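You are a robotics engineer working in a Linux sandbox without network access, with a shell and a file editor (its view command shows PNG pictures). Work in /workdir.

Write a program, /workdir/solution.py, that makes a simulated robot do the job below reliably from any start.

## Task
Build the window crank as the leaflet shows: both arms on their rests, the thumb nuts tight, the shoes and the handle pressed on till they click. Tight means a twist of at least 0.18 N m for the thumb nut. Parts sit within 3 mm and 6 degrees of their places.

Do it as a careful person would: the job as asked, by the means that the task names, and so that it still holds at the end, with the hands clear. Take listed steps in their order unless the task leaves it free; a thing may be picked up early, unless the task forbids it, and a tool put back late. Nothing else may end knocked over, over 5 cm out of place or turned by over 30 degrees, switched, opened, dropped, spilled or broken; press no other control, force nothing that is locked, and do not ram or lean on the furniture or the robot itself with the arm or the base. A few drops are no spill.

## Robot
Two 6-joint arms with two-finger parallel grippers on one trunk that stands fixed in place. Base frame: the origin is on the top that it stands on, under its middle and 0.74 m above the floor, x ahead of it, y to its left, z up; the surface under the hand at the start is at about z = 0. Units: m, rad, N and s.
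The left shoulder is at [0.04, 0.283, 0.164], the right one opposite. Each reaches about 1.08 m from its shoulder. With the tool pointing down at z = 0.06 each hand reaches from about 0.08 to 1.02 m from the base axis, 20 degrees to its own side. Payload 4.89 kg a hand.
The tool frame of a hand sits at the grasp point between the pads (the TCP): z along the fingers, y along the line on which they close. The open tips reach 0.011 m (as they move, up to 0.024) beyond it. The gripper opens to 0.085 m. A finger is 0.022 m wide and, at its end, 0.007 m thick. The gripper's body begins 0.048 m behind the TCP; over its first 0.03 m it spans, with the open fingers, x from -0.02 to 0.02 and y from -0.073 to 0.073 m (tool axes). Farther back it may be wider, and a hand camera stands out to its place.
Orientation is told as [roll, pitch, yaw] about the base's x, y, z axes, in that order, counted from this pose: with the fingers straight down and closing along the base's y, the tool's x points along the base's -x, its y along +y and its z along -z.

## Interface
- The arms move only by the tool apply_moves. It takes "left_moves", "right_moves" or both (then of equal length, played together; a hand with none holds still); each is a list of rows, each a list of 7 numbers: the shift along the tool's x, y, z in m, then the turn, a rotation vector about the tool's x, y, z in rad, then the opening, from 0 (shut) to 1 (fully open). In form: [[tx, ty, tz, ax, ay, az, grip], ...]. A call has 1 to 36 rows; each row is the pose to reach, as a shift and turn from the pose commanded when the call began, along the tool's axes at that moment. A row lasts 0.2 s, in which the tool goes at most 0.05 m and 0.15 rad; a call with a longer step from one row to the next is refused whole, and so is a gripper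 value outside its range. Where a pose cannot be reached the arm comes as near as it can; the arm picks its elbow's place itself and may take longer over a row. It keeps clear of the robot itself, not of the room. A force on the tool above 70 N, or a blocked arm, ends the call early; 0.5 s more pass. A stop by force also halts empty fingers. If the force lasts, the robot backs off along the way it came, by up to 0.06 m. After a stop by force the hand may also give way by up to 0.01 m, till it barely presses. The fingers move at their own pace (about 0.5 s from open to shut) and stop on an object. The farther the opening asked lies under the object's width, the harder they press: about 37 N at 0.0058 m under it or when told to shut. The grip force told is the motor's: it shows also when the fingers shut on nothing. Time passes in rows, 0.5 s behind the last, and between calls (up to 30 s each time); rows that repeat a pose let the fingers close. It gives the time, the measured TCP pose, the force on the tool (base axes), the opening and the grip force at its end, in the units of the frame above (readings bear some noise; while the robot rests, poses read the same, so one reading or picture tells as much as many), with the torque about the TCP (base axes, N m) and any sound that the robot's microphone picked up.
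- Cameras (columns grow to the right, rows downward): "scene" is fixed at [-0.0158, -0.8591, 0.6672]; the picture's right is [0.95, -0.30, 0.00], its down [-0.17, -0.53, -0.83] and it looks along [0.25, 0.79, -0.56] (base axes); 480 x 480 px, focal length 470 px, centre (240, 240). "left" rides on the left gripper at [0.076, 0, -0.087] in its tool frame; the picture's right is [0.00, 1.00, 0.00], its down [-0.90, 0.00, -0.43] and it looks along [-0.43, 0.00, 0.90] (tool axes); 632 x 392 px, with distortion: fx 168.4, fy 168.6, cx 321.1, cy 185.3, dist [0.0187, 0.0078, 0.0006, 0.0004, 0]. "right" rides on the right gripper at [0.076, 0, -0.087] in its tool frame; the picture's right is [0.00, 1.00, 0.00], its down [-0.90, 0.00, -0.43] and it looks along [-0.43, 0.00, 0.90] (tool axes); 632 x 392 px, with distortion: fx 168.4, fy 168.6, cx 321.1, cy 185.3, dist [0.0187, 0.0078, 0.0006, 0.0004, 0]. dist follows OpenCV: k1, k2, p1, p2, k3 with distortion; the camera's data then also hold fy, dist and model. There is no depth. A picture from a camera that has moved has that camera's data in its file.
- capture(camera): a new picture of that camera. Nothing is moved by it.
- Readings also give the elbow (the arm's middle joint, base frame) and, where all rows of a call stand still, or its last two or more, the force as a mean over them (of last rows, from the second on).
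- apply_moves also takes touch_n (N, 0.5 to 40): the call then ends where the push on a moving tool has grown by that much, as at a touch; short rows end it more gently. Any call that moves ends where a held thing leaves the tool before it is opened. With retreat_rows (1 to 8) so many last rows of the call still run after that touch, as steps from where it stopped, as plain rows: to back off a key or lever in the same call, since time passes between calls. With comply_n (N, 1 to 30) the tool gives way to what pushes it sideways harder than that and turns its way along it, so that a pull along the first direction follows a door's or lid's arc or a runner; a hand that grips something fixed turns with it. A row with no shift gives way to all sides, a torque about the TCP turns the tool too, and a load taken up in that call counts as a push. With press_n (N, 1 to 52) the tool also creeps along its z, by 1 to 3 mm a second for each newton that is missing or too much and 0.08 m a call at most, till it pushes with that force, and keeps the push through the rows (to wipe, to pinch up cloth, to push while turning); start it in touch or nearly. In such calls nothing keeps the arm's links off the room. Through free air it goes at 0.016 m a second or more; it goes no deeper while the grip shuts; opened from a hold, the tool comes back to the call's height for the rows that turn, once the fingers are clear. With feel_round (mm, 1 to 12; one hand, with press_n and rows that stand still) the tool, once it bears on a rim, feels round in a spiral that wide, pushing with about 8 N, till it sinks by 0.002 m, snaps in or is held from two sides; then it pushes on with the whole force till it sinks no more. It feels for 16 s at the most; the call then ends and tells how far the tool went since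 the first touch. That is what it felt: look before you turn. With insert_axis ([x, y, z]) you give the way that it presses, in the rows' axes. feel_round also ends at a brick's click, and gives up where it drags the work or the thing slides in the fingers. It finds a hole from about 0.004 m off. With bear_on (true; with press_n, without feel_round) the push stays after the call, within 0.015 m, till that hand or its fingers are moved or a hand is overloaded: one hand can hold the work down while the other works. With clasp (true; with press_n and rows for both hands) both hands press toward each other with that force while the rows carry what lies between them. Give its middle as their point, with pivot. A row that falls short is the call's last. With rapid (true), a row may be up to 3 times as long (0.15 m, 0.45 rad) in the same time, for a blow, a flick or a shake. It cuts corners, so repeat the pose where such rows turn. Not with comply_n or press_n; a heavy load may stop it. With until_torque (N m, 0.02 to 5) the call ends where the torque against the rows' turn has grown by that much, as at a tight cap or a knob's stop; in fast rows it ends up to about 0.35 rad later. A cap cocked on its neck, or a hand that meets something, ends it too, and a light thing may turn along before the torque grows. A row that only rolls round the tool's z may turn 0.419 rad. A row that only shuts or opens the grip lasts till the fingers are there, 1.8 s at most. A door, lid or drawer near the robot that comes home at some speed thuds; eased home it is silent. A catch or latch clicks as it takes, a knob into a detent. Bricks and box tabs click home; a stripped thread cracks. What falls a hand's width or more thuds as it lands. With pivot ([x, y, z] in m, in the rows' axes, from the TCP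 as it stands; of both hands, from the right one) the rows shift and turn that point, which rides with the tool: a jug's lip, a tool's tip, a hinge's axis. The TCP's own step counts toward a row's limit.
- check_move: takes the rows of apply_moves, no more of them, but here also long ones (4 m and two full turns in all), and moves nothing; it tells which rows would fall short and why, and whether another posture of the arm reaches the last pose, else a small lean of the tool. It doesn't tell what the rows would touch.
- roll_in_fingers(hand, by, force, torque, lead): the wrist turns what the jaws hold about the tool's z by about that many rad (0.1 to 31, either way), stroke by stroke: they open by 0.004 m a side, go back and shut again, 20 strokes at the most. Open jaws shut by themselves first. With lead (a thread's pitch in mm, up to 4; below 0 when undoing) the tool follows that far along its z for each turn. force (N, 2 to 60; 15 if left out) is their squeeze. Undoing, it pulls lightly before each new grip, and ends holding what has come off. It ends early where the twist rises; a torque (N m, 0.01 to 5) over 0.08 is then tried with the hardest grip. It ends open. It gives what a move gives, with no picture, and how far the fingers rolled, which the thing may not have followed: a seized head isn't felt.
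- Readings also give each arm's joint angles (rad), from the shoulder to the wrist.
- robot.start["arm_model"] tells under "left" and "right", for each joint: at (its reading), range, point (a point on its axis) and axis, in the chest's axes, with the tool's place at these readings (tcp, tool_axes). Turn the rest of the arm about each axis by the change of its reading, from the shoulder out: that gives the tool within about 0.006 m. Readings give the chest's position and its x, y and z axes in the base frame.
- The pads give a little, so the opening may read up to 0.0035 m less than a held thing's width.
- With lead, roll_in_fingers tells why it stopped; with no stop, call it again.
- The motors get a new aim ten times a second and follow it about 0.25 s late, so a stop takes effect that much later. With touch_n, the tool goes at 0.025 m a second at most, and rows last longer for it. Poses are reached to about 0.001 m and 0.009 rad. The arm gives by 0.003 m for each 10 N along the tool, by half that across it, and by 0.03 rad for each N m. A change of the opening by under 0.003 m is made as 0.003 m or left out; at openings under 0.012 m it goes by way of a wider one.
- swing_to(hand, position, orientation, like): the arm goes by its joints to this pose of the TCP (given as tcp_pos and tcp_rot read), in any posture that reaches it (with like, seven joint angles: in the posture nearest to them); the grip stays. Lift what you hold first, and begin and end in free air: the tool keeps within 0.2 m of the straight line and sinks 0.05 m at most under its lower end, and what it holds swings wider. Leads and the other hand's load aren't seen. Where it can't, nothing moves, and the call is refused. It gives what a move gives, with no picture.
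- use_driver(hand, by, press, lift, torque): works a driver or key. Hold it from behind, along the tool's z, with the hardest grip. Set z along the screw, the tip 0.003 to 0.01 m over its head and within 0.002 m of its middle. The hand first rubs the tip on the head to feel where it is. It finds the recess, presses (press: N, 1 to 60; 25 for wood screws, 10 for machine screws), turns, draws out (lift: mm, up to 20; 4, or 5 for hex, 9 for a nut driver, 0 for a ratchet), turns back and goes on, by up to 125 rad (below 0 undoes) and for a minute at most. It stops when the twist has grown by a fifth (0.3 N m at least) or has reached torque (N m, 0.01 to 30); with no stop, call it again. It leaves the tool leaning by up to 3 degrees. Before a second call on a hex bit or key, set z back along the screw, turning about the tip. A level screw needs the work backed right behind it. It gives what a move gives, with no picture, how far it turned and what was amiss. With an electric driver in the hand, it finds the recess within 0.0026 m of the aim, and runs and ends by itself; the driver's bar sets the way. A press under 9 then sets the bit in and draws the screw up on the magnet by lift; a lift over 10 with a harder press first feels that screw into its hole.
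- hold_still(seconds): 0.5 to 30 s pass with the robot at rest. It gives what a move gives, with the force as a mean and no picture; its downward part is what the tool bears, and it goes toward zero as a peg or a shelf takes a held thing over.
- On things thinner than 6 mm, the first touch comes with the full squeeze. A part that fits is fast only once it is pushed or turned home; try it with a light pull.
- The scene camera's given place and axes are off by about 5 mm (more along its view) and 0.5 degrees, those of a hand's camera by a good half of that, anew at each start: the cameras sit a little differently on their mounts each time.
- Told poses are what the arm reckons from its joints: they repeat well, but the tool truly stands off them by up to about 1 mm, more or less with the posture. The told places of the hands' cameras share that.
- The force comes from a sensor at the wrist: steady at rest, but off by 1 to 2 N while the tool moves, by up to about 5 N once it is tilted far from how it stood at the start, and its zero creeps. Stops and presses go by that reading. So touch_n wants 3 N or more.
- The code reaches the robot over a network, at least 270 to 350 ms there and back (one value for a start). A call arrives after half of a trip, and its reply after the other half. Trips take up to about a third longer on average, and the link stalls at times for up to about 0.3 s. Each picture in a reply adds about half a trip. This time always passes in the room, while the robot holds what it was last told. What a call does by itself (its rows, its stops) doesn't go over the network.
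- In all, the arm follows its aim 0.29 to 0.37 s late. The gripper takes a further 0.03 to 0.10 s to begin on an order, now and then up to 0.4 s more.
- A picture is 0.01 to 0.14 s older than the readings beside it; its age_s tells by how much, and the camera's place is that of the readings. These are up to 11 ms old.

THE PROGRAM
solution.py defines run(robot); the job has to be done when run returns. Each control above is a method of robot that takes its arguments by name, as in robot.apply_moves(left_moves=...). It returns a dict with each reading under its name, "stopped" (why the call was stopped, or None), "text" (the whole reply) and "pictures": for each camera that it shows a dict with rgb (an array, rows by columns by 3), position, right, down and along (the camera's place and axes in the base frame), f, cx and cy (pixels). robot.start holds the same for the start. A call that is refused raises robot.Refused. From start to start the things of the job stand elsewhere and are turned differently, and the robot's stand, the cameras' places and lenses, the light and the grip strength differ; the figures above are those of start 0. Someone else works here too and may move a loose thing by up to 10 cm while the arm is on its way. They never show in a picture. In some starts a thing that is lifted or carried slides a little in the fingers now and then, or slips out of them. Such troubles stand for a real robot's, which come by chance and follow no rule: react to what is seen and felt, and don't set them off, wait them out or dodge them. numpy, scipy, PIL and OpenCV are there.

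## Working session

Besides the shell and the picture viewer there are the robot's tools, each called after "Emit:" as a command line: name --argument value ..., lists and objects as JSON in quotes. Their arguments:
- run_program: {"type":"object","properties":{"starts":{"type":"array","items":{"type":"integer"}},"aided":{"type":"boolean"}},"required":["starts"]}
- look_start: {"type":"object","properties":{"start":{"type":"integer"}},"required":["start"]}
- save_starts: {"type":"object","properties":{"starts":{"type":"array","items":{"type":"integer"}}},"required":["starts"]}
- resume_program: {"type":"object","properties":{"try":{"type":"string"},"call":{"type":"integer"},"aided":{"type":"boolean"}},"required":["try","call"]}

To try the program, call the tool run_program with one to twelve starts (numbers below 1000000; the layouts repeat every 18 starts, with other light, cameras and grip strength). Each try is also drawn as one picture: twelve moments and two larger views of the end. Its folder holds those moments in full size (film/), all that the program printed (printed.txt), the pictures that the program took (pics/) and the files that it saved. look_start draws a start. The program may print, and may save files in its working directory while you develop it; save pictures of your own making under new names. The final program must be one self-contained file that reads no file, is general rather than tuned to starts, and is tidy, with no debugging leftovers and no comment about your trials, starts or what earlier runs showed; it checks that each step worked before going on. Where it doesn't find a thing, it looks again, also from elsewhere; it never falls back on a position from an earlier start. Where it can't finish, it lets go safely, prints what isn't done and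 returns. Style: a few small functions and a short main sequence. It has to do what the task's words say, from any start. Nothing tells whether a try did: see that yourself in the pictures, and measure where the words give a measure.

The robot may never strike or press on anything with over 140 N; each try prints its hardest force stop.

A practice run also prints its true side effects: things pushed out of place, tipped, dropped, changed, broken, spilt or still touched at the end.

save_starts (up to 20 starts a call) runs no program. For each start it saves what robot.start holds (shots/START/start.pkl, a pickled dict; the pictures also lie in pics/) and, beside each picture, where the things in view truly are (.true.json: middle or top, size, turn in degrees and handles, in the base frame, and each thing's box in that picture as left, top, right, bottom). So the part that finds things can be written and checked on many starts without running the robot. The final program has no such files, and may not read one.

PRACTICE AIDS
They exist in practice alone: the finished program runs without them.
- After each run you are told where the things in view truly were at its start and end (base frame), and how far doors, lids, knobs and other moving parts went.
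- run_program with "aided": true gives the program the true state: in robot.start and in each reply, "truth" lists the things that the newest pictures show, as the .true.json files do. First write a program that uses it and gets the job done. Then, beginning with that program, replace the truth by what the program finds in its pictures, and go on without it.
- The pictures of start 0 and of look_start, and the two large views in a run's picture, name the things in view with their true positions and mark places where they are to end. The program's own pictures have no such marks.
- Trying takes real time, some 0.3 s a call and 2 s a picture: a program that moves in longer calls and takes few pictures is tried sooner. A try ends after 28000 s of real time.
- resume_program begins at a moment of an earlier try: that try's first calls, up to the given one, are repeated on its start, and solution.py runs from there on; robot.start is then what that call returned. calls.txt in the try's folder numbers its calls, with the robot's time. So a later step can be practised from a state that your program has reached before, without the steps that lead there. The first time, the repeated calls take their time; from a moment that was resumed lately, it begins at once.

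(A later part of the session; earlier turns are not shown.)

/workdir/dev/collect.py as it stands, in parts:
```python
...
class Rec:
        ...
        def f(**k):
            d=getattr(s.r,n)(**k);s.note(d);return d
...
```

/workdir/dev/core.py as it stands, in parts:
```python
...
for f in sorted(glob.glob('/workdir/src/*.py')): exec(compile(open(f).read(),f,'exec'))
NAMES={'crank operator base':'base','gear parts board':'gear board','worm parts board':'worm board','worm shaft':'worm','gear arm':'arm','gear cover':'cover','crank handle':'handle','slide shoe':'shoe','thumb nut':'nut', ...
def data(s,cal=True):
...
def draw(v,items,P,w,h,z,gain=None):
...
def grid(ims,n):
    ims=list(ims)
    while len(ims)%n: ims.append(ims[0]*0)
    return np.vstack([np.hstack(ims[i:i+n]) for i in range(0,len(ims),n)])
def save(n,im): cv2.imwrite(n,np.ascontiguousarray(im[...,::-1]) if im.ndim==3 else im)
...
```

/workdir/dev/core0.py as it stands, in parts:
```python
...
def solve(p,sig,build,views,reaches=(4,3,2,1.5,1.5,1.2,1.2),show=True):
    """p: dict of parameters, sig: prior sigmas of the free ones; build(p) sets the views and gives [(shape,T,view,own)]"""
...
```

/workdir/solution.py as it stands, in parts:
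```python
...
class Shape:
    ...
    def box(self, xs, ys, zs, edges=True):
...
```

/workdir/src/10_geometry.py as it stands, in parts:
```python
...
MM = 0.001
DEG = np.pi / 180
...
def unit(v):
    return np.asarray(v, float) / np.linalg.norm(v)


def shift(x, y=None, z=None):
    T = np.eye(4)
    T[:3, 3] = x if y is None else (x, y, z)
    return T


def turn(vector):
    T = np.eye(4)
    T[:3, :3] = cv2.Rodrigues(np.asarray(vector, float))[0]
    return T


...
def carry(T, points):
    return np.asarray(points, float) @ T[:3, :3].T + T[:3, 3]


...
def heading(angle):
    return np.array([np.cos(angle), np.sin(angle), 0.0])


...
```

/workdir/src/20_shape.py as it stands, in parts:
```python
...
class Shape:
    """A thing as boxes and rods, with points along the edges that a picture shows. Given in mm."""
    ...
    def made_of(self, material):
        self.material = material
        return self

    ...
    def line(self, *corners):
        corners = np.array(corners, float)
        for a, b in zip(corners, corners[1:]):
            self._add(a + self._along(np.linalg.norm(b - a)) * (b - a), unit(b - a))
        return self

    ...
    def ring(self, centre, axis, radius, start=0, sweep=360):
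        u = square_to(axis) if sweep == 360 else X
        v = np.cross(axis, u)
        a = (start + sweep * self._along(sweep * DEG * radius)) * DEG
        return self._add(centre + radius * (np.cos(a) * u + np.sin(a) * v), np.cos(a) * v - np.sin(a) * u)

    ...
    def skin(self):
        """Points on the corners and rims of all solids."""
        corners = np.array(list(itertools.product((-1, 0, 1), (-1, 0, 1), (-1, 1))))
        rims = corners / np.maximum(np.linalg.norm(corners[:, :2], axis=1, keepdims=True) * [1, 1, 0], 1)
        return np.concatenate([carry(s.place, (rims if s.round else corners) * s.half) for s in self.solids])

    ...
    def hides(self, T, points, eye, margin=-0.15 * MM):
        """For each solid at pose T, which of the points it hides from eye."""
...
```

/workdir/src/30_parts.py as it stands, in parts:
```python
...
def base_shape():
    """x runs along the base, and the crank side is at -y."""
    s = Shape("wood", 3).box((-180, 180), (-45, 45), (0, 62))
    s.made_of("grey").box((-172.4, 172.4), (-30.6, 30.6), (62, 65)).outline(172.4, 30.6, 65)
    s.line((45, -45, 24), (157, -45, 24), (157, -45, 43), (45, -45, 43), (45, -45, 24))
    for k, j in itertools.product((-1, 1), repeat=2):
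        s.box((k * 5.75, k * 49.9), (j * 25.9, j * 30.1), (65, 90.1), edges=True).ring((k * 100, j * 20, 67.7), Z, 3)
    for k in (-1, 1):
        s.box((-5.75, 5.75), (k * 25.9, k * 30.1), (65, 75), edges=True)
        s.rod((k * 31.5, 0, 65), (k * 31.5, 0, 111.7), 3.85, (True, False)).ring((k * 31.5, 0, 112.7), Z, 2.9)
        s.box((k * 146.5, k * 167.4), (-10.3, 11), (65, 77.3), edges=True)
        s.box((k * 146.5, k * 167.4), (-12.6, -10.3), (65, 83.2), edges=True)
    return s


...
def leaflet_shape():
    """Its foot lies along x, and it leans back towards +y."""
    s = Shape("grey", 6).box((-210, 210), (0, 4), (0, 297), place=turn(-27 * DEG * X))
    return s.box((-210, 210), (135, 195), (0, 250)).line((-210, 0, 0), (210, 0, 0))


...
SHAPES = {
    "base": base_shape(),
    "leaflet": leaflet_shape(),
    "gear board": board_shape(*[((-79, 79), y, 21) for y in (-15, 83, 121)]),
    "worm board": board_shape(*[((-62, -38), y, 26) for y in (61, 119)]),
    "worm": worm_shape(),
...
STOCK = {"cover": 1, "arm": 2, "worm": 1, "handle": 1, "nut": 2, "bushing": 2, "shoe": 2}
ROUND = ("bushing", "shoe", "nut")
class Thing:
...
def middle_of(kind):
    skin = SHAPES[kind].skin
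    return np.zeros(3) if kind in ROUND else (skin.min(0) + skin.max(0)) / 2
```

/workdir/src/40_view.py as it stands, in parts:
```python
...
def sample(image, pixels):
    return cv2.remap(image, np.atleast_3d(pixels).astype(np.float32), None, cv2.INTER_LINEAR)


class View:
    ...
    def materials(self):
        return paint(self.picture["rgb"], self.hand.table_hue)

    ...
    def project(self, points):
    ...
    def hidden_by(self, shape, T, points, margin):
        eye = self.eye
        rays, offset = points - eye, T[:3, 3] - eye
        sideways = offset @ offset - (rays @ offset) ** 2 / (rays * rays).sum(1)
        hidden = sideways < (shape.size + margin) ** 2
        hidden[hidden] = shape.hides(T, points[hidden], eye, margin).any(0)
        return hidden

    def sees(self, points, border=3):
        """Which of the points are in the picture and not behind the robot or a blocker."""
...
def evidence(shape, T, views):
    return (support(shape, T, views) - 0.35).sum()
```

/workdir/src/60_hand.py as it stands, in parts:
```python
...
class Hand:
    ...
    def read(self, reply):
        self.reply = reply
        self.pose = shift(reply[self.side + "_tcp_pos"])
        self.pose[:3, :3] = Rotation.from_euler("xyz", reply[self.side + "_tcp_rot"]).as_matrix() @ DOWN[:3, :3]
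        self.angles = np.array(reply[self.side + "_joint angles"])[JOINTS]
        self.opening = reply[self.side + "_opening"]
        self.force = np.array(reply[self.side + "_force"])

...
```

```bash
cd /workdir && python3 - <<'E'
s=open('src/30_parts.py').read()
s=s.replace('''    s.line((45, -45, 24), (157, -45, 24), (157, -45, 43), (45, -45, 43), (45, -45, 24))
''','')
s=s.replace('''    return s.box((-210, 210), (135, 195), (0, 250)).line((-210, 0, 0), (210, 0, 0))
''','''    return s.box((-210, 210), (135, 195), (0, 250)).line((-210, 67, 132), (-210, 0, 0), (210, 0, 0), (210, 67, 132))
''')
s=s.replace('''    "leaflet": leaflet_shape(),
''','''    "label": Shape("grey").box((45, 157), (-45.2, -45), (24, 43)),
    "leaflet": leaflet_shape(),
''')
open('src/30_parts.py','w').write(s)
E
cat > src/45_find.py <<'E'
# ---------------------------------------------------------------- finding things

PITCH = 2 * MM
GROUND = np.stack(np.meshgrid(np.arange(-0.04, 0.66, PITCH), np.arange(-1, 1, PITCH), 0, indexing="ij"), -1)[:, :, 0]
# The height of each kind's origin as it usually lies, and the height of the outline that it shows from above.
HEIGHTS = {"base": (0, 64), "leaflet": (0, 5), "gear board": (0, 9), "worm": (25, 25), "arm": (21, 25), "cover": (7, 25),
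           "handle": (18, 18), "bushing": (12, 13), "shoe": (12, 12), "nut": (15, 15)}


@functools.cache
def stencils(kind):
    """For each way that the kind may lie: its pose, and per material a filter that answers to its top view."""
    shape = Shape("grey").box((-210, 210), (0, 24), (0, 1)) if kind == "leaflet" else SHAPES[kind]
    middle = np.zeros(3) if kind == "leaflet" else middle_of(kind) * [1, 1, 0]
    radius = int(np.linalg.norm((shape.skin - middle)[:, :2], axis=1).max() / PITCH) + 7
    steps = np.arange(-radius, radius + 1) * PITCH
    points = np.stack(np.meshgrid(steps, steps, -1, indexing="ij"), -1).reshape(-1, 3)
    found = []
    for lie in [np.eye(4), turn(np.pi * Y)][:2 if kind == "handle" else 1]:
        lie = lie @ shift(-middle)
        labels, filters = np.full(len(points), "", object), {}
        for solid, hidden in zip(shape.solids, shape.hides(lie, points, 1e3 * Z, 0)):
            labels[hidden] = solid.material
        for material in set(labels) - {""}:
            inside = (labels == material).reshape(len(steps), -1)
            gaps = cv2.distanceTransform((~inside).astype(np.uint8), cv2.DIST_L2, 5)
            around = (gaps > 1.5) & (gaps < 5.5)
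            filters[material] = (inside / inside.sum() - around / around.sum()).astype(np.float32)
        for yaw in [0] if kind in ROUND else range(0, 360, 3 if radius > 70 else 6):
            spin = cv2.getRotationMatrix2D((radius, radius), yaw, 1)
            found.append((turn(yaw * DEG * Z) @ lie, {m: cv2.warpAffine(f, spin, f.shape) / len(filters) for m, f in filters.items()}))
    return found


def window(centre, radius):
    return tuple(slice(max(0, int((c - radius - low) / PITCH)), max(1, int((c + radius - low) / PITCH)))
                 for c, low in zip(centre[:2], GROUND[0, 0]))


def top_view(view, points, known):
    """The materials that the view shows at a grid of points, and where it shows them rather than the known things."""
    flat = points.reshape(-1, 3)
    seen = view.sees(flat)
    for thing in known:
        seen[seen] = ~view.hidden_by(thing.shape, thing.pose, flat[seen], 3 * MM)
    seen, pixels = seen.reshape(points.shape[:2]), view.project(points)
    return {name: sample(image, pixels) * seen for name, image in view.materials.items()}, seen


def sighting(kind, view, known, centre, radius):
    """The pose within radius of centre at which the view looks most like the kind, after its score from 0 to 1."""
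    origin, face = np.array(HEIGHTS[kind]) * MM
    rim = len(next(iter(stencils(kind)[0][1].values()))) / 2 * PITCH
    points = GROUND[window(centre, radius + rim)] + face * Z
    if min(points.shape) == 0:
        return 0, None
    maps, _ = top_view(view, points, [thing for thing in known if "board" not in thing.kind])
    allowed = np.linalg.norm((points - centre)[..., :2], axis=2) < radius
    best = 0, None
    for lie, filters in stencils(kind):
        scores = allowed * sum(cv2.filter2D(maps[m], -1, f, borderType=cv2.BORDER_CONSTANT) for m, f in filters.items())
        if scores.max() > best[0]:
            best = scores.max(), shift(points.reshape(-1, 3)[scores.argmax()] + (origin - face) * Z) @ lie
    return best


def meeting_point(views, points):
    """The point nearest to the rays from each view's eye through its point."""
    squares = [np.eye(3) - np.outer(*[unit(point - view.eye)] * 2) for view, point in zip(views, points)]
    return np.linalg.solve(sum(squares) + 1e-3 * np.eye(3), sum(S @ p for S, p in zip(squares, points)) + 1e-3 * points[0])


def measure(kind, views, sighted):
    """The full pose of a part, however it leans, from close views and the poses at which they sighted it."""
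    shape, middle = SHAPES[kind], middle_of(kind)
    centre = meeting_point(views, [carry(T, middle) for T in sighted])
    tilts = (25, 55, 90, 125, 155, 180) if kind in ROUND else (14,)
    turns = [np.zeros(3)] + [tilt * DEG * heading(a) for tilt in tilts for a in np.arange(0, 360, 360 if tilt == 180 else 30) * DEG]
    lies = [shift(-carry(T, middle)) @ T for T in sighted[:1 if kind in ROUND else None]]
    poses = [shift(centre) @ turn(vector) @ lie for lie in lies for vector in turns]
    for reaches, kept in (((5, 3), 8), ((3, 2, 1.5, 1.5), 1)):
        poses = [fit(shape, T, views, (4, 4, 4, 15, 15, 15), reaches) for T in poses]
        poses = sorted(poses, key=lambda T: -evidence(shape, T, views))[:kept]
    return poses[0]


E
cat > /tmp/t.py <<'E'
exec(open('/workdir/dev/core.py').read())
for s in map(int,sys.argv[1:]):
    t=time.time();d=data(s);vs=d['views']('survey');known=[];o=[]
    def best(kind,views,radius=.36):
        c=[(*sighting(kind,v,known,v.eye+[.03,0,0],radius),v) for v in views];return max(c,key=lambda c:c[0])
    def rep(kind,sc,T,k2=None):
        m=carry(T,middle_of(kind));g=[t for k in(k2 or [kind]) for t in d['get'](k)]
        e=min([np.linalg.norm(m[:2]-t['centre'][:2]) for t in g] or [9])*1e3
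        o.append(f"{kind[:4]} {sc:.2f}/{e:.0f}")
    for kind,n in(('base',1),('leaflet',2),('gear board',3)):
        for i in range(n):
            sc,T,v=best(kind,vs)
            if T is None: continue
            T=fit(SHAPES[kind],T,vs,(8,8,.1,.1,.1,3),(4,3,2));rep(kind,sc,T,['gear board','worm board'] if 'board' in kind else None)
            th=Thing(kind,T)
            if 'board' in kind: th.kind='x'
            if i<(2 if 'board' in kind else 1): known.append(th)
    B=[k for k in known if k.kind=='x'];known=[k for k in known if k.kind!='x']
    vs=d['views']('board')
    for kind,n in STOCK.items():
        for i in range(n+1):
            sc,T,v=best(kind,vs,.2)
            if T is None: continue
            if i==n: o.append(f'({sc:.2f})');continue
            if kind not in ROUND: T=fit(SHAPES[kind],T,[v],(5,5,1,1,1,4),(4,3,2))
            rep(kind,sc,T);known.append(Thing(kind,T))
    print(s,*o,round(time.time()-t))
E
T=560 ./py /tmp/t.py 18 19 20 21 22 23 24 25 26 > /tmp/o1 2>&1 & T=560 ./py /tmp/t.py 27 28 29 30 31 32 33 34 35 > /tmp/o2 2>&1; wait; cat /tmp/o1 /tmp/o2
```

```text
18 base 0.81/1 leaf 0.55/170 leaf 0.46/130 gear 0.83/1 gear 0.58/634 gear 0.56/1 cove 0.85/2 (0.58) arm 0.85/1 arm 0.85/1 (0.57) worm 0.72/1 (0.31) hand 0.55/612 (0.62) nut 0.92/3 nut 0.90/1 (0.07) bush 0.88/2 bush 0.67/179 (0.58) shoe 0.89/4 shoe 0.68/3 (0.45) 45
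19 base 0.77/0 leaf 0.56/164 leaf 0.52/127 gear 0.76/1 gear 0.71/1 gear 0.58/425 cove 0.96/0 (0.49) arm 0.88/0 arm 0.87/1 (0.46) worm 0.72/1 (0.45) hand 0.97/0 (0.56) nut 0.97/4 nut 0.93/1 (0.04) bush 0.90/4 bush 0.87/1 (0.75) shoe 0.89/5 shoe 0.83/3 (0.28) 49
20 base 0.74/1 leaf 0.53/176 leaf 0.48/131 gear 0.82/2 gear 0.76/1 gear 0.62/632 cove 0.83/4 (0.48) arm 0.87/1 arm 0.85/2 (0.72) worm 0.73/1 (0.40) hand 0.96/0 (0.50) nut 0.97/1 nut 0.86/2 (0.12) bush 0.81/2 bush 0.77/6 (0.64) shoe 0.81/3 shoe 0.66/2 (0.42) 58
21 base 0.73/0 leaf 0.49/174 leaf 0.37/133 gear 0.75/0 gear 0.74/1 gear 0.62/692 cove 0.97/1 (0.46) arm 0.89/1 arm 0.86/1 (0.53) worm 0.73/1 (0.31) hand 0.89/1 (0.48) nut 0.99/1 nut 0.90/1 (0.04) bush 0.83/1 bush 0.71/3 (0.57) shoe 0.76/1 shoe 0.73/2 (0.41) 58
22 base 0.77/1 leaf 0.52/171 leaf 0.42/156 gear 0.79/1 gear 0.68/1 gear 0.57/429 cove 0.96/1 (0.56) arm 0.93/1 arm 0.90/2 (0.49) worm 0.73/2 (0.33) hand 0.96/1 (0.55) nut 0.99/0 nut 0.96/1 (0.10) bush 0.88/3 bush 0.83/1 (0.77) shoe 0.81/1 shoe 0.73/1 (0.33) 56
23 base 0.75/1 leaf 0.55/167 leaf 0.52/136 gear 0.79/1 gear 0.76/1 gear 0.56/425 cove 0.92/0 (0.49) arm 0.90/2 arm 0.88/2 (0.60) worm 0.74/1 (0.29) hand 0.96/1 (0.55) nut 0.98/1 nut 0.61/3 (0.11) bush 0.76/2 bush 0.64/384 (0.71) shoe 0.89/5 shoe 0.88/4 (0.37) 51
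24 base 0.77/1 leaf 0.54/164 leaf 0.42/94 gear 0.77/1 gear 0.77/1 gear 0.59/430 cove 0.90/1 (0.63) arm 0.85/2 arm 0.81/2 (0.54) worm 0.72/0 (0.32) hand 0.93/1 (0.52) nut 1.00/1 nut 0.95/2 (0.07) bush 0.90/2 bush 0.85/1 (0.77) shoe 0.88/2 shoe 0.31/155 (0.29) 56
25 base 0.75/1 leaf 0.56/170 leaf 0.43/175 gear 0.74/1 gear 0.72/1 gear 0.57/672 cove 0.95/0 (0.43) arm 0.88/2 arm 0.85/2 (0.45) worm 0.71/1 (0.30) hand 0.95/0 (0.57) nut 0.92/1 nut 0.61/2 (0.11) bush 0.82/1 bush 0.74/477 (0.71) shoe 0.89/1 shoe 0.73/0 (0.25) 54
26 base 0.79/1 leaf 0.54/164 leaf 0.39/754 gear 0.80/1 gear 0.79/2 gear 0.57/415 cove 0.93/2 (0.36) arm 0.90/1 arm 0.88/1 (0.47) worm 0.71/1 (0.30) hand 0.94/1 (0.56) nut 0.99/1 nut 0.64/4 (0.11) bush 0.81/3 bush 0.74/2 (0.71) shoe 0.82/1 shoe 0.77/2 (0.49) 55
27 base 0.56/7 leaf 0.58/3 leaf 0.38/463 gear 0.76/0 gear 0.74/2 gear 0.63/630 cove 0.97/1 (0.36) arm 0.89/2 arm 0.86/2 (0.44) worm 0.64/0 (0.38) hand 0.96/1 (0.52) nut 0.99/3 nut 0.73/1 (0.13) bush 0.69/4 bush 0.49/628 (0.50) shoe 0.84/7 shoe 0.30/294 (0.33) 45
28 base 0.69/1 leaf 0.48/170 leaf 0.46/154 gear 0.77/2 gear 0.74/2 gear 0.58/686 cove 0.97/1 (0.43) arm 0.91/1 arm 0.90/1 (0.62) worm 0.73/1 (0.30) hand 0.94/1 (0.48) nut 0.93/3 nut 0.87/3 (0.02) bush 0.91/2 bush 0.78/2 (0.57) shoe 0.83/1 shoe 0.56/1 (0.44) 47
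29 base 0.76/0 leaf 0.55/166 leaf 0.53/155 gear 0.79/0 gear 0.74/1 gear 0.57/682 cove 0.92/0 (0.40) arm 0.88/2 arm 0.87/2 (0.43) worm 0.76/0 (0.40) hand 0.95/0 (0.49) nut 0.63/2 nut 0.44/2 (0.14) bush 0.81/1 bush 0.75/545 (0.66) shoe 0.84/3 shoe 0.80/3 (0.36) 58
30 base 0.68/2 leaf 0.46/169 leaf 0.38/750 gear 0.80/1 gear 0.77/2 gear 0.58/432 cove 0.93/2 (0.43) arm 0.85/1 arm 0.82/0 (0.37) worm 0.72/1 (0.30) hand 0.96/2 (0.36) nut 0.92/2 nut 0.88/5 (0.07) bush 0.73/2 bush 0.56/568 (0.50) shoe 0.92/3 shoe 0.64/1 (0.34) 57
31 base 0.79/2 leaf 0.57/168 leaf 0.47/131 gear 0.78/3 gear 0.75/1 gear 0.61/800 cove 0.91/1 (0.89) arm 0.91/1 arm 0.88/2 (0.54) worm 0.71/1 (0.30) hand 0.93/0 (0.67) nut 0.98/1 nut 0.98/3 (0.00) bush 0.89/0 bush 0.88/1 (0.69) shoe 0.88/3 shoe 0.76/0 (0.54) 56
32 base 0.76/1 leaf 0.48/14 leaf 0.39/750 gear 0.85/1 gear 0.80/1 gear 0.55/631 cove 0.87/2 (0.37) arm 0.90/1 arm 0.90/1 (0.51) worm 0.73/1 (0.34) hand 0.95/0 (0.57) nut 0.96/2 nut 0.66/2 (0.09) bush 0.85/1 bush 0.81/4 (0.51) shoe 0.83/0 shoe 0.79/1 (0.41) 51
33 base 0.81/2 leaf 0.60/166 leaf 0.51/100 gear 0.77/3 gear 0.77/2 gear 0.56/666 cove 0.94/1 (0.39) arm 0.91/2 arm 0.91/2 (0.40) worm 0.75/1 (0.27) hand 0.95/0 (0.43) nut 0.99/1 nut 0.94/1 (0.10) bush 0.85/0 bush 0.84/1 (0.53) shoe 0.76/1 shoe 0.64/2 (0.42) 56
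34 base 0.76/1 leaf 0.53/173 leaf 0.49/94 gear 0.86/1 gear 0.73/2 gear 0.61/631 cove 0.83/2 (0.62) arm 0.80/2 arm 0.63/698 (0.60) worm 0.71/1 (0.41) hand 0.92/1 (0.58) nut 1.00/2 nut 0.98/0 (0.07) bush 0.87/0 bush 0.85/2 (0.75) shoe 0.82/0 shoe 0.73/2 (0.31) 54
35 base 0.76/1 leaf 0.54/169 leaf 0.47/178 gear 0.75/0 gear 0.69/1 gear 0.54/430 cove 0.37/663 (0.35) arm 0.84/1 arm 0.28/583 (0.27) worm 0.34/544 (0.31) hand 0.45/528 (0.31) nut 0.97/4 nut 0.03/747 (0.02) bush 0.77/2 bush 0.12/169 (0.09) shoe 0.76/4 shoe 0.26/110 (0.20) 53
```

```bash
cd /workdir && python3 - <<'E'
s=open('src/45_find.py').read()
a=s.index('@functools.cache\ndef stencils');b=s.index('def window')
s=s[:a]+'''LEAFLET_FOOT = Shape("grey").box((-210, 210), (0, 24), (0, 1)).made_of("table").box((-210, 210), (-24, 0), (0, 1))


@functools.cache
def stencils(kind):
    """Filters, one per material, that answer to the kind's top view, for each way that it may lie;
    also their stride on the ground grid and their radius."""
    shape = LEAFLET_FOOT if kind == "leaflet" else SHAPES[kind]
    middle = (shape.skin.min(0) + shape.skin.max(0)) / 2 * [1, 1, 0]
    stride = 1 if kind in STOCK else 3
    radius = int(np.linalg.norm((shape.skin - middle)[:, :2], axis=1).max() / PITCH / stride) + 7
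    steps = np.arange(-radius, radius + 1) * PITCH * stride
    points = np.stack(np.meshgrid(steps, steps, -1, indexing="ij"), -1).reshape(-1, 3)
    found = []
    for lie in [shift(-middle), turn(np.pi * Y) @ shift(-middle)][:2 if kind == "handle" else 1]:
        labels, filters = np.full(len(points), "", object), {}
        for solid, hidden in zip(shape.solids, shape.hides(lie, points, 1e3 * Z, 0)):
            labels[hidden] = solid.material
        for material in set(labels) - {""}:
            inside = (labels == material).reshape(len(steps), -1)
            gaps = cv2.distanceTransform((~inside).astype(np.uint8), cv2.DIST_L2, 5)
            around = (gaps > 1.5 / stride) & (gaps < 1.5 + 4 / stride)
            filters[material] = (inside / inside.sum() - around / around.sum()).astype(np.float32)
        for yaw in [0] if kind in ROUND else range(0, 360, 6 if kind in STOCK else 3):
            spin = cv2.getRotationMatrix2D((radius, radius), yaw, 1)
            found.append((turn(yaw * DEG * Z) @ lie, {m: cv2.warpAffine(f, spin, f.shape) / len(filters) for m, f in filters.items()}))
    return found, stride, steps[-1]


'''+s[b:]
s=s.replace('''    rim = len(next(iter(stencils(kind)[0][1].values()))) / 2 * PITCH
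    points = GROUND[window(centre, radius + rim)] + face * Z
''','''    lies, stride, rim = stencils(kind)
    points = GROUND[window(centre, radius + rim)][::stride, ::stride] + face * Z
''').replace("in stencils(kind):","in lies:").replace('(12, 12), "nut": (15, 15)}\n\n\n','(12, 12), "nut": (15, 15)}\n')
open('src/45_find.py','w').write(s)
E
T=560 ./py /tmp/t.py 18 19 20 21 22 23 24 25 26 > /tmp/o1 2>&1 & T=560 ./py /tmp/t.py 27 28 29 30 31 32 33 34 35 > /tmp/o2 2>&1; wait; cat /tmp/o1 /tmp/o2 | sed 's/cove /c/;s/arm /a/g;s/worm /w/;s/hand /h/;s/nut /n/g;s/bush /b/g;s/shoe /s/g;s/gear /g/g;s/leaf /l/g;s/0\././g'
```

```text
18 base .82/1 l.52/2 l.32/2 g.86/1 g.69/1 g.58/634 c.85/2 (.38) a.86/1 a.85/1 (.63) w.72/1 (.31) h.50/601 (.43) n.92/3 n.90/1 (.05) b.88/2 b.83/2 (.38) s.89/4 s.68/3 (.45) 27
19 base .74/0 l.55/4 l.32/4 g.73/1 g.73/1 g.56/424 c.96/0 (.38) a.88/0 a.87/1 (.45) w.72/1 (.45) h.97/0 (.55) n.97/4 n.93/1 (.04) b.90/4 b.87/1 (.60) s.89/5 s.83/3 (.28) 27
20 base .71/1 l.47/3 l.28/3 g.86/2 g.76/1 g.61/631 c.83/4 (.35) a.87/1 a.85/2 (.43) w.73/1 (.36) h.96/0 (.47) n.97/1 n.94/0 (.12) b.81/2 b.77/6 (.63) s.81/3 s.66/2 (.43) 27
21 base .65/0 l.48/3 l.29/411 g.76/0 g.72/1 g.59/501 c.97/1 (.50) a.89/1 a.86/1 (.61) w.73/1 (.33) h.89/1 (.51) n.99/1 n.90/1 (.04) b.83/1 b.71/3 (.53) s.76/1 s.73/2 (.41) 28
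22 base .68/1 l.45/3 l.28/739 g.76/1 g.72/1 g.55/427 c.96/1 (.38) a.93/1 a.90/2 (.40) w.73/2 (.33) h.96/1 (.53) n.99/0 n.96/1 (.10) b.88/3 b.83/1 (.67) s.81/1 s.73/1 (.33) 28
23 base .65/1 l.52/3 l.28/717 g.77/1 g.76/1 g.54/436 c.92/0 (.37) a.90/2 a.88/2 (.42) w.74/1 (.33) h.96/1 (.54) n.98/1 n.61/3 (.11) b.76/2 b.76/2 (.65) s.89/5 s.88/4 (.37) 28
24 base .70/1 l.50/4 l.33/4 g.76/1 g.75/1 g.57/427 c.89/1 (.35) a.85/2 a.81/2 (.54) w.72/0 (.32) h.93/1 (.58) n1.00/1 n.95/2 (.07) b.90/2 b.85/1 (.54) s.88/2 s.75/2 (.46) 28
25 base .66/1 l.47/10 l.31/11 g.77/1 g.73/1 g.57/667 c.95/0 (.49) a.88/2 a.87/2 (.48) w.71/1 (.27) h.95/0 (.56) n.92/1 n.61/2 (.11) b.82/1 b.71/1 (.52) s.89/1 s.73/0 (.24) 27
26 base .74/1 l.48/2 l.30/389 g.77/1 g.76/2 g.55/416 c.93/2 (.36) a.90/1 a.88/1 (.34) w.71/1 (.30) h.94/1 (.56) n.99/1 n.87/4 (.11) b.81/3 b.74/2 (.44) s.82/1 s.77/2 (.39) 27
27 base .49/9 l.48/3 l.28/720 g.72/0 g.72/2 g.53/443 c.97/1 (.36) a.89/2 a.86/2 (.44) w.64/0 (.38) h.96/1 (.52) n.99/3 n.73/1 (.13) b.69/4 b.49/628 (.50) s.84/7 s.30/294 (.33) 26
28 base .68/1 l.45/2 l.26/2 g.76/2 g.74/2 g.58/671 c.97/1 (.40) a.91/1 a.90/1 (.42) w.73/1 (.32) h.94/1 (.47) n.93/3 n.87/3 (.02) b.91/2 b.78/2 (.67) s.83/1 s.56/1 (.44) 28
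29 base .69/0 l.59/4 l.40/4 g.76/0 g.75/1 g.57/672 c.92/0 (.46) a.88/2 a.87/2 (.44) w.76/0 (.40) h.95/0 (.50) n.80/1 n.63/2 (.14) b.81/1 b.66/1 (.47) s.84/3 s.80/3 (.36) 27
30 base .63/1 l.27/716 l.26/501 g.77/1 g.75/2 g.50/541 c.93/2 (.43) a.85/1 a.82/0 (.37) w.72/1 (.30) h.96/2 (.36) n.92/2 n.88/5 (.07) b.73/2 b.39/567 (.50) s.92/3 s.64/1 (.34) 27
31 base .72/2 l.48/2 l.30/174 g.82/1 g.75/3 g.60/793 c.91/1 (.89) a.91/1 a.88/2 (.47) w.71/1 (.32) h.93/0 (.62) n.98/1 n.98/3 (.00) b.89/0 b.88/1 (.69) s.88/3 s.76/0 (.54) 28
32 base .63/1 l.43/5 l.30/742 g.83/1 g.78/1 g.54/437 c.87/2 (.37) a.90/1 a.90/1 (.44) w.73/1 (.34) h.95/0 (.55) n.96/2 n.66/2 (.09) b.85/1 b.81/4 (.52) s.83/0 s.79/1 (.41) 28
33 base .73/2 l.56/1 l.33/1 g.76/2 g.75/3 g.56/666 c.96/1 (.44) a.91/2 a.91/2 (.41) w.75/1 (.28) h.95/0 (.43) n.99/1 n.94/1 (.10) b.85/0 b.84/1 (.44) s.76/1 s.64/2 (.42) 27
34 base .69/1 l.52/2 l.32/2 g.84/1 g.75/2 g.58/630 c.83/2 (.45) a.86/2 a.80/2 (.63) w.71/1 (.41) h.92/1 (.57) n1.00/2 n.98/0 (.07) b.87/0 b.85/2 (.44) s.82/0 s.73/2 (.31) 27
35 base .64/1 l.49/44 l.31/400 g.82/1 g.72/0 g.52/435 c.83/1 (.37) a.89/1 a.84/1 (.69) w.73/1 (.39) h.95/1 (.52) n.98/1 n.92/2 (.03) b.77/2 b.73/4 (.47) s.86/1 s.76/4 (.31) 27
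```

```bash
cd /workdir && sed -i "s/if i==n: o.append(f'({sc:.2f})');continue/if i==n:\n                if sc>.56: im=draw(v,[(k.shape,k.pose) for k in known]+[(SHAPES[kind],T)],carry(T,middle_of(kind)),110,100,2.5);cv2.putText(im,f'{s} {kind} {sc:.2f}',(2,12),0,.45,(255,255,0));ims.append(im)\n                o.append(f'({sc:.2f})');continue/; s/^for s in map/ims=[]\nfor s in map/" /tmp/t.py && echo "save('/tmp/a%s.png'%sys.argv[1],grid(ims,5))" >> /tmp/t.py && (./py /tmp/t.py 18 19 20 22 >/dev/null & ./py /tmp/t.py 31 28 34 35 > /dev/null; wait) && ./py -c "
import cv2,numpy as np
cv2.imwrite('/tmp/a.png',np.vstack([cv2.imread('/tmp/a18.png'),cv2.imread('/tmp/a31.png')]))"
```

```text
(no output)
```

View /tmp/a.png

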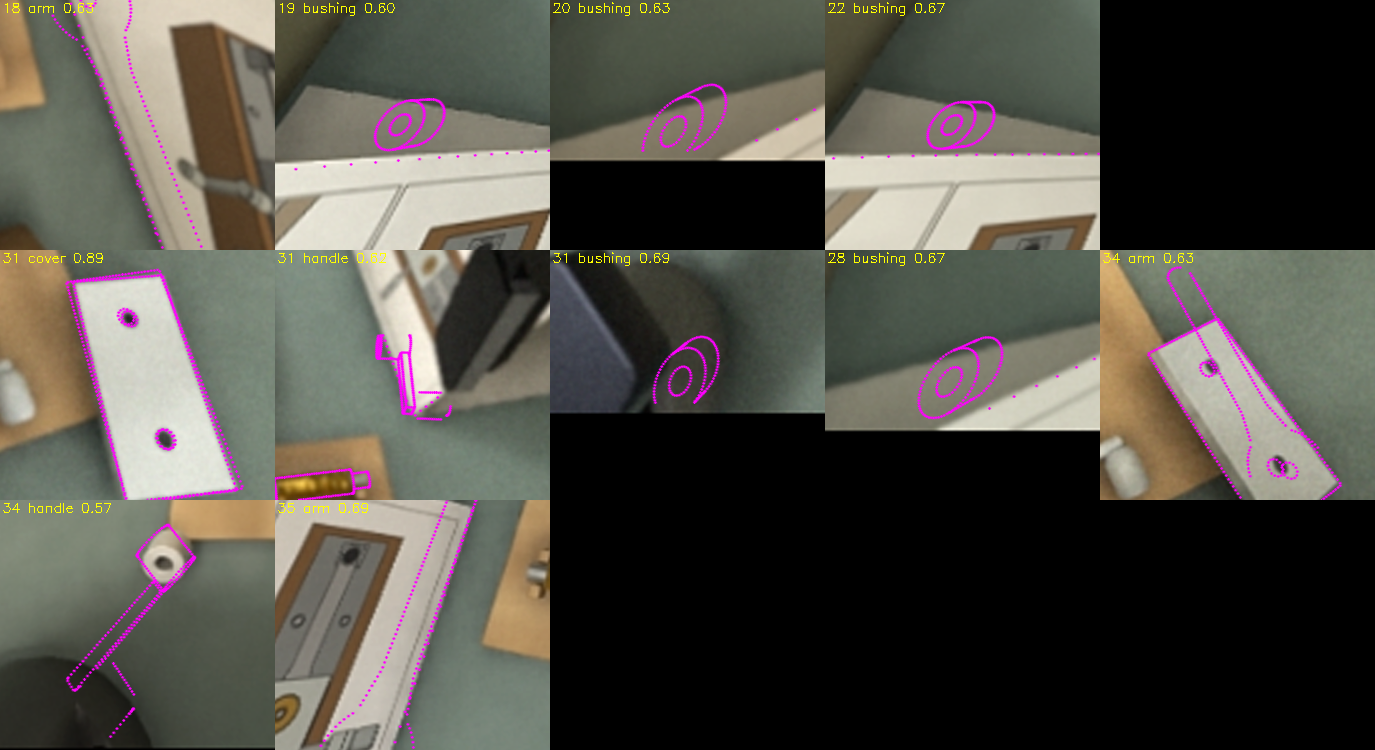

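```bash
cd /workdir && python3 - <<'E'
s=open('src/45_find.py').read()
s=s.replace('.made_of("table").box((-210, 210), (-24, 0), (0, 1))','.made_of("any").box((-215, 215), (24, 50), (0, 1))')
s=s.replace('set(labels) - {""}','set(labels) - {"", "any"}')
s=s.replace('''            around = (gaps > 1.5 / stride) & (gaps < 1.5 + 4 / stride)
            filters[material] = (inside / inside.sum() - around / around.sum()).astype(np.float32)
''','''            around = (gaps > 1.5 / stride) & (gaps < 1.5 + 4 / stride) & (labels != "any").reshape(gaps.shape)
            filters[material] = (inside / inside.sum() - around / around.sum()).astype(np.float32)
''')
s=s.replace('''    flat = points.reshape(-1, 3)
    seen = view.sees(flat)
    for thing in known:
        seen[seen] = ~view.hidden_by(thing.shape, thing.pose, flat[seen], 3 * MM)
    seen, pixels = seen.reshape(points.shape[:2]), view.project(points)
    return {name: sample(image, pixels) * seen for name, image in view.materials.items()}, seen
''','''    rays = points.reshape(-1, 3) - view.eye
    seen = view.sees(view.eye + rays)
    for thing in known:
        seen[seen] = ~view.hidden_by(thing.shape, thing.pose, view.eye - rays[seen] * view.eye[2] / rays[0, 2], 3 * MM)
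    seen, pixels = seen.reshape(points.shape[:2]), view.project(points)
    return {name: np.where(seen, sample(image, pixels), np.float32(0.3)) for name, image in view.materials.items()}, seen
''')
s=s.replace("sum(cv2.filter2D(maps[m], -1, f, borderType=cv2.BORDER_CONSTANT) for","sum(cv2.filter2D(maps[m] - 0.3, -1, f, borderType=cv2.BORDER_CONSTANT) for")
open('src/45_find.py','w').write(s)
s=open('src/30_parts.py').read()
s=s.replace('''box((-210, 210), (0, 4), (0, 297), place=turn(-27 * DEG * X))
    return s.box((-210, 210), (135, 195), (0, 250)).line(''','''box((-210, 210), (0, 172), (0, 297), place=turn(-27 * DEG * X))
    return s.line(''')
open('src/30_parts.py','w').write(s)
E
cat > /tmp/u.py <<'E'
exec(open('/workdir/dev/core.py').read())
ims=[]
for s in (31,34):
    d=data(s)
    for e in d['log']:
        v=e['v'];c=np.array([.06,-.42,0.]);uv=v.project(c+[.09,0,0])
        if 30<uv[0]<600 and 20<uv[1]<200 and np.linalg.norm(v.eye-c)<.35 and len(ims)<6:
            sh=Shape().ring((0,0,0),Z,75).ring((0,0,0),Z,100).box((0,1),(0,1),(0,1));v.balls=v.balls[:0];ims.append(draw(v,[(sh,shift(c))],c+[.07,0,0],220,160,2,2))
save('/tmp/a.png',grid(ims,3))
E
./py /tmp/u.py; sed -i 's/sc>.56/sc>.45/' /tmp/t.py
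./py /tmp/t.py 18 19 20 21 22 23 24 25 26 > /tmp/o1 2>&1 & ./py /tmp/t.py 27 28 29 30 31 32 33 34 35 > /tmp/o2 2>&1; wait; cat /tmp/o1 /tmp/o2 | sed 's/cove /c/;s/arm /a/g;s/worm /w/;s/hand /h/;s/nut /n/g;s/bush /b/g;s/shoe /s/g;s/gear /g/g;s/leaf /l/g;s/0\././g'
```

```text
18 base .82/1 l.78/48 l.50/614 g.78/1 g.63/1 g.49/517 c.85/2 (.38) a.86/1 a.85/1 (.26) w.72/1 (.27) h.42/690 (.40) n.92/3 n.90/1 (.25) b.83/2 b.23/5 (.23) s.89/4 s.68/3 (.31) 25
19 base .74/0 l.88/50 l.52/750 g.73/1 g.73/1 g.49/437 c.96/0 (.38) a.88/0 a.87/1 (.31) w.72/1 (.45) h.97/0 (.41) n.97/4 n.93/1 (.26) b.90/4 b.87/1 (.23) s.89/5 s.83/3 (.23) 25
20 base .71/1 l.75/49 l.47/941 g.82/2 g.76/1 g.52/631 c.83/4 (.35) a.87/1 a.85/2 (.31) w.73/1 (.27) h.96/0 (.40) n.97/1 n.94/0 (.27) b.81/2 b.77/6 (.22) s.81/3 s.66/2 (.34) 26
21 base .65/0 l.75/49 l.44/940 g.76/0 g.72/1 g.49/501 c.97/1 (.36) a.89/1 a.86/1 (.29) w.73/1 (.30) h.89/1 (.37) n.99/1 n.90/1 (.26) b.83/1 b.71/3 (.25) s.76/1 s.73/2 (.34) 25
22 base .68/1 l.79/50 l.52/935 g.75/1 g.72/1 g.48/431 c.96/1 (.38) a.93/1 a.90/2 (.31) w.73/2 (.28) h.96/1 (.52) n.99/0 n.96/1 (.27) b.88/3 b.83/1 (.23) s.81/1 s.73/1 (.25) 26
23 base .65/1 l.79/49 l.46/940 g.77/1 g.75/1 g.48/443 c.92/0 (.37) a.90/2 a.88/2 (.32) w.74/1 (.29) h.96/1 (.48) n.98/1 n.61/3 (.27) b.76/2 b.76/2 (.24) s.89/5 s.88/4 (.28) 27
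24 base .70/1 l.84/50 l.50/959 g.76/1 g.75/1 g.50/438 c.88/1 (.35) a.85/2 a.81/2 (.28) w.72/0 (.30) h.93/1 (.44) n1.00/1 n.95/2 (.26) b.90/2 b.85/1 (.22) s.88/2 s.72/3 (.26) 26
25 base .66/1 l.75/51 l.53/958 g.77/1 g.73/1 g.57/667 c.95/0 (.37) a.88/2 a.87/2 (.32) w.71/1 (.28) h.95/0 (.40) n.92/1 n.56/4 (.26) b.82/1 b.71/1 (.23) s.89/1 s.73/0 (.27) 27
26 base .74/1 l.77/48 l.49/941 g.77/1 g.76/2 g.49/425 c.93/2 (.36) a.90/1 a.88/1 (.30) w.71/1 (.29) h.94/1 (.56) n.99/1 n.87/4 (.27) b.81/3 b.74/2 (.25) s.82/1 s.77/2 (.29) 27
27 base .48/9 l.73/49 l.56/369 g.68/0 g.66/2 g.52/443 c.97/1 (.36) a.89/2 a.86/2 (.32) w.64/0 (.38) h.96/1 (.35) n.99/3 n.73/1 (.26) b.69/4 b.23/58 (.21) s.84/7 s.30/294 (.29) 25
28 base .68/1 l.73/49 l.51/936 g.76/2 g.74/2 g.58/671 c.97/1 (.40) a.91/1 a.90/1 (.32) w.73/1 (.29) h.94/1 (.40) n.93/3 n.87/3 (.24) b.91/2 b.78/2 (.23) s.83/1 s.56/1 (.37) 26
29 base .69/0 l.80/51 l.52/942 g.76/0 g.75/1 g.54/666 c.92/0 (.36) a.88/2 a.87/2 (.31) w.76/0 (.40) h.95/0 (.41) n.80/1 n.63/2 (.26) b.81/1 b.66/1 (.24) s.84/3 s.80/3 (.23) 25
30 base .63/1 l.49/95 l.49/48 g.77/1 g.75/2 g.50/439 c.93/2 (.35) a.85/1 a.82/0 (.27) w.72/1 (.26) h.96/2 (.35) n.92/2 n.78/1 (.25) b.73/2 b.38/592 (.42) s.92/3 s.64/1 (.34) 25
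31 base .72/2 l.79/48 l.64/51 g.76/1 g.69/3 g.55/666 c.91/1 (.38) a.91/1 a.88/2 (.37) w.71/1 (.28) h.93/0 (.46) n.98/1 n.98/3 (.26) b.89/0 b.88/1 (.60) s.88/3 s.76/0 (.54) 27
32 base .63/1 l.63/52 l.54/677 g.83/1 g.76/1 g.49/437 c.87/2 (.37) a.90/1 a.90/1 (.32) w.73/1 (.30) h.95/0 (.48) n.96/2 n.66/2 (.25) b.85/1 b.81/4 (.23) s.83/0 s.79/1 (.35) 27
33 base .73/2 l.78/48 l.58/650 g.70/2 g.68/3 g.50/666 c.96/1 (.38) a.91/2 a.91/2 (.30) w.75/1 (.27) h.95/0 (.43) n.99/1 n.94/1 (.28) b.85/0 b.84/1 (.25) s.76/1 s.64/2 (.31) 26
34 base .69/1 l.85/48 l.47/956 g.84/1 g.75/2 g.49/630 c.81/2 (.35) a.86/2 a.80/2 (.29) w.71/1 (.41) h.92/1 (.51) n1.00/2 n.98/0 (.27) b.87/0 b.85/2 (.22) s.82/0 s.73/2 (.25) 27
35 base .64/1 l.70/51 l.48/760 g.82/1 g.71/0 g.47/474 c.86/1 (.37) a.89/1 a.84/1 (.31) w.73/1 (.31) h.95/1 (.45) n.98/1 n.91/2 (.26) b.73/4 b.71/2 (.23) s.86/1 s.76/4 (.24) 27
```

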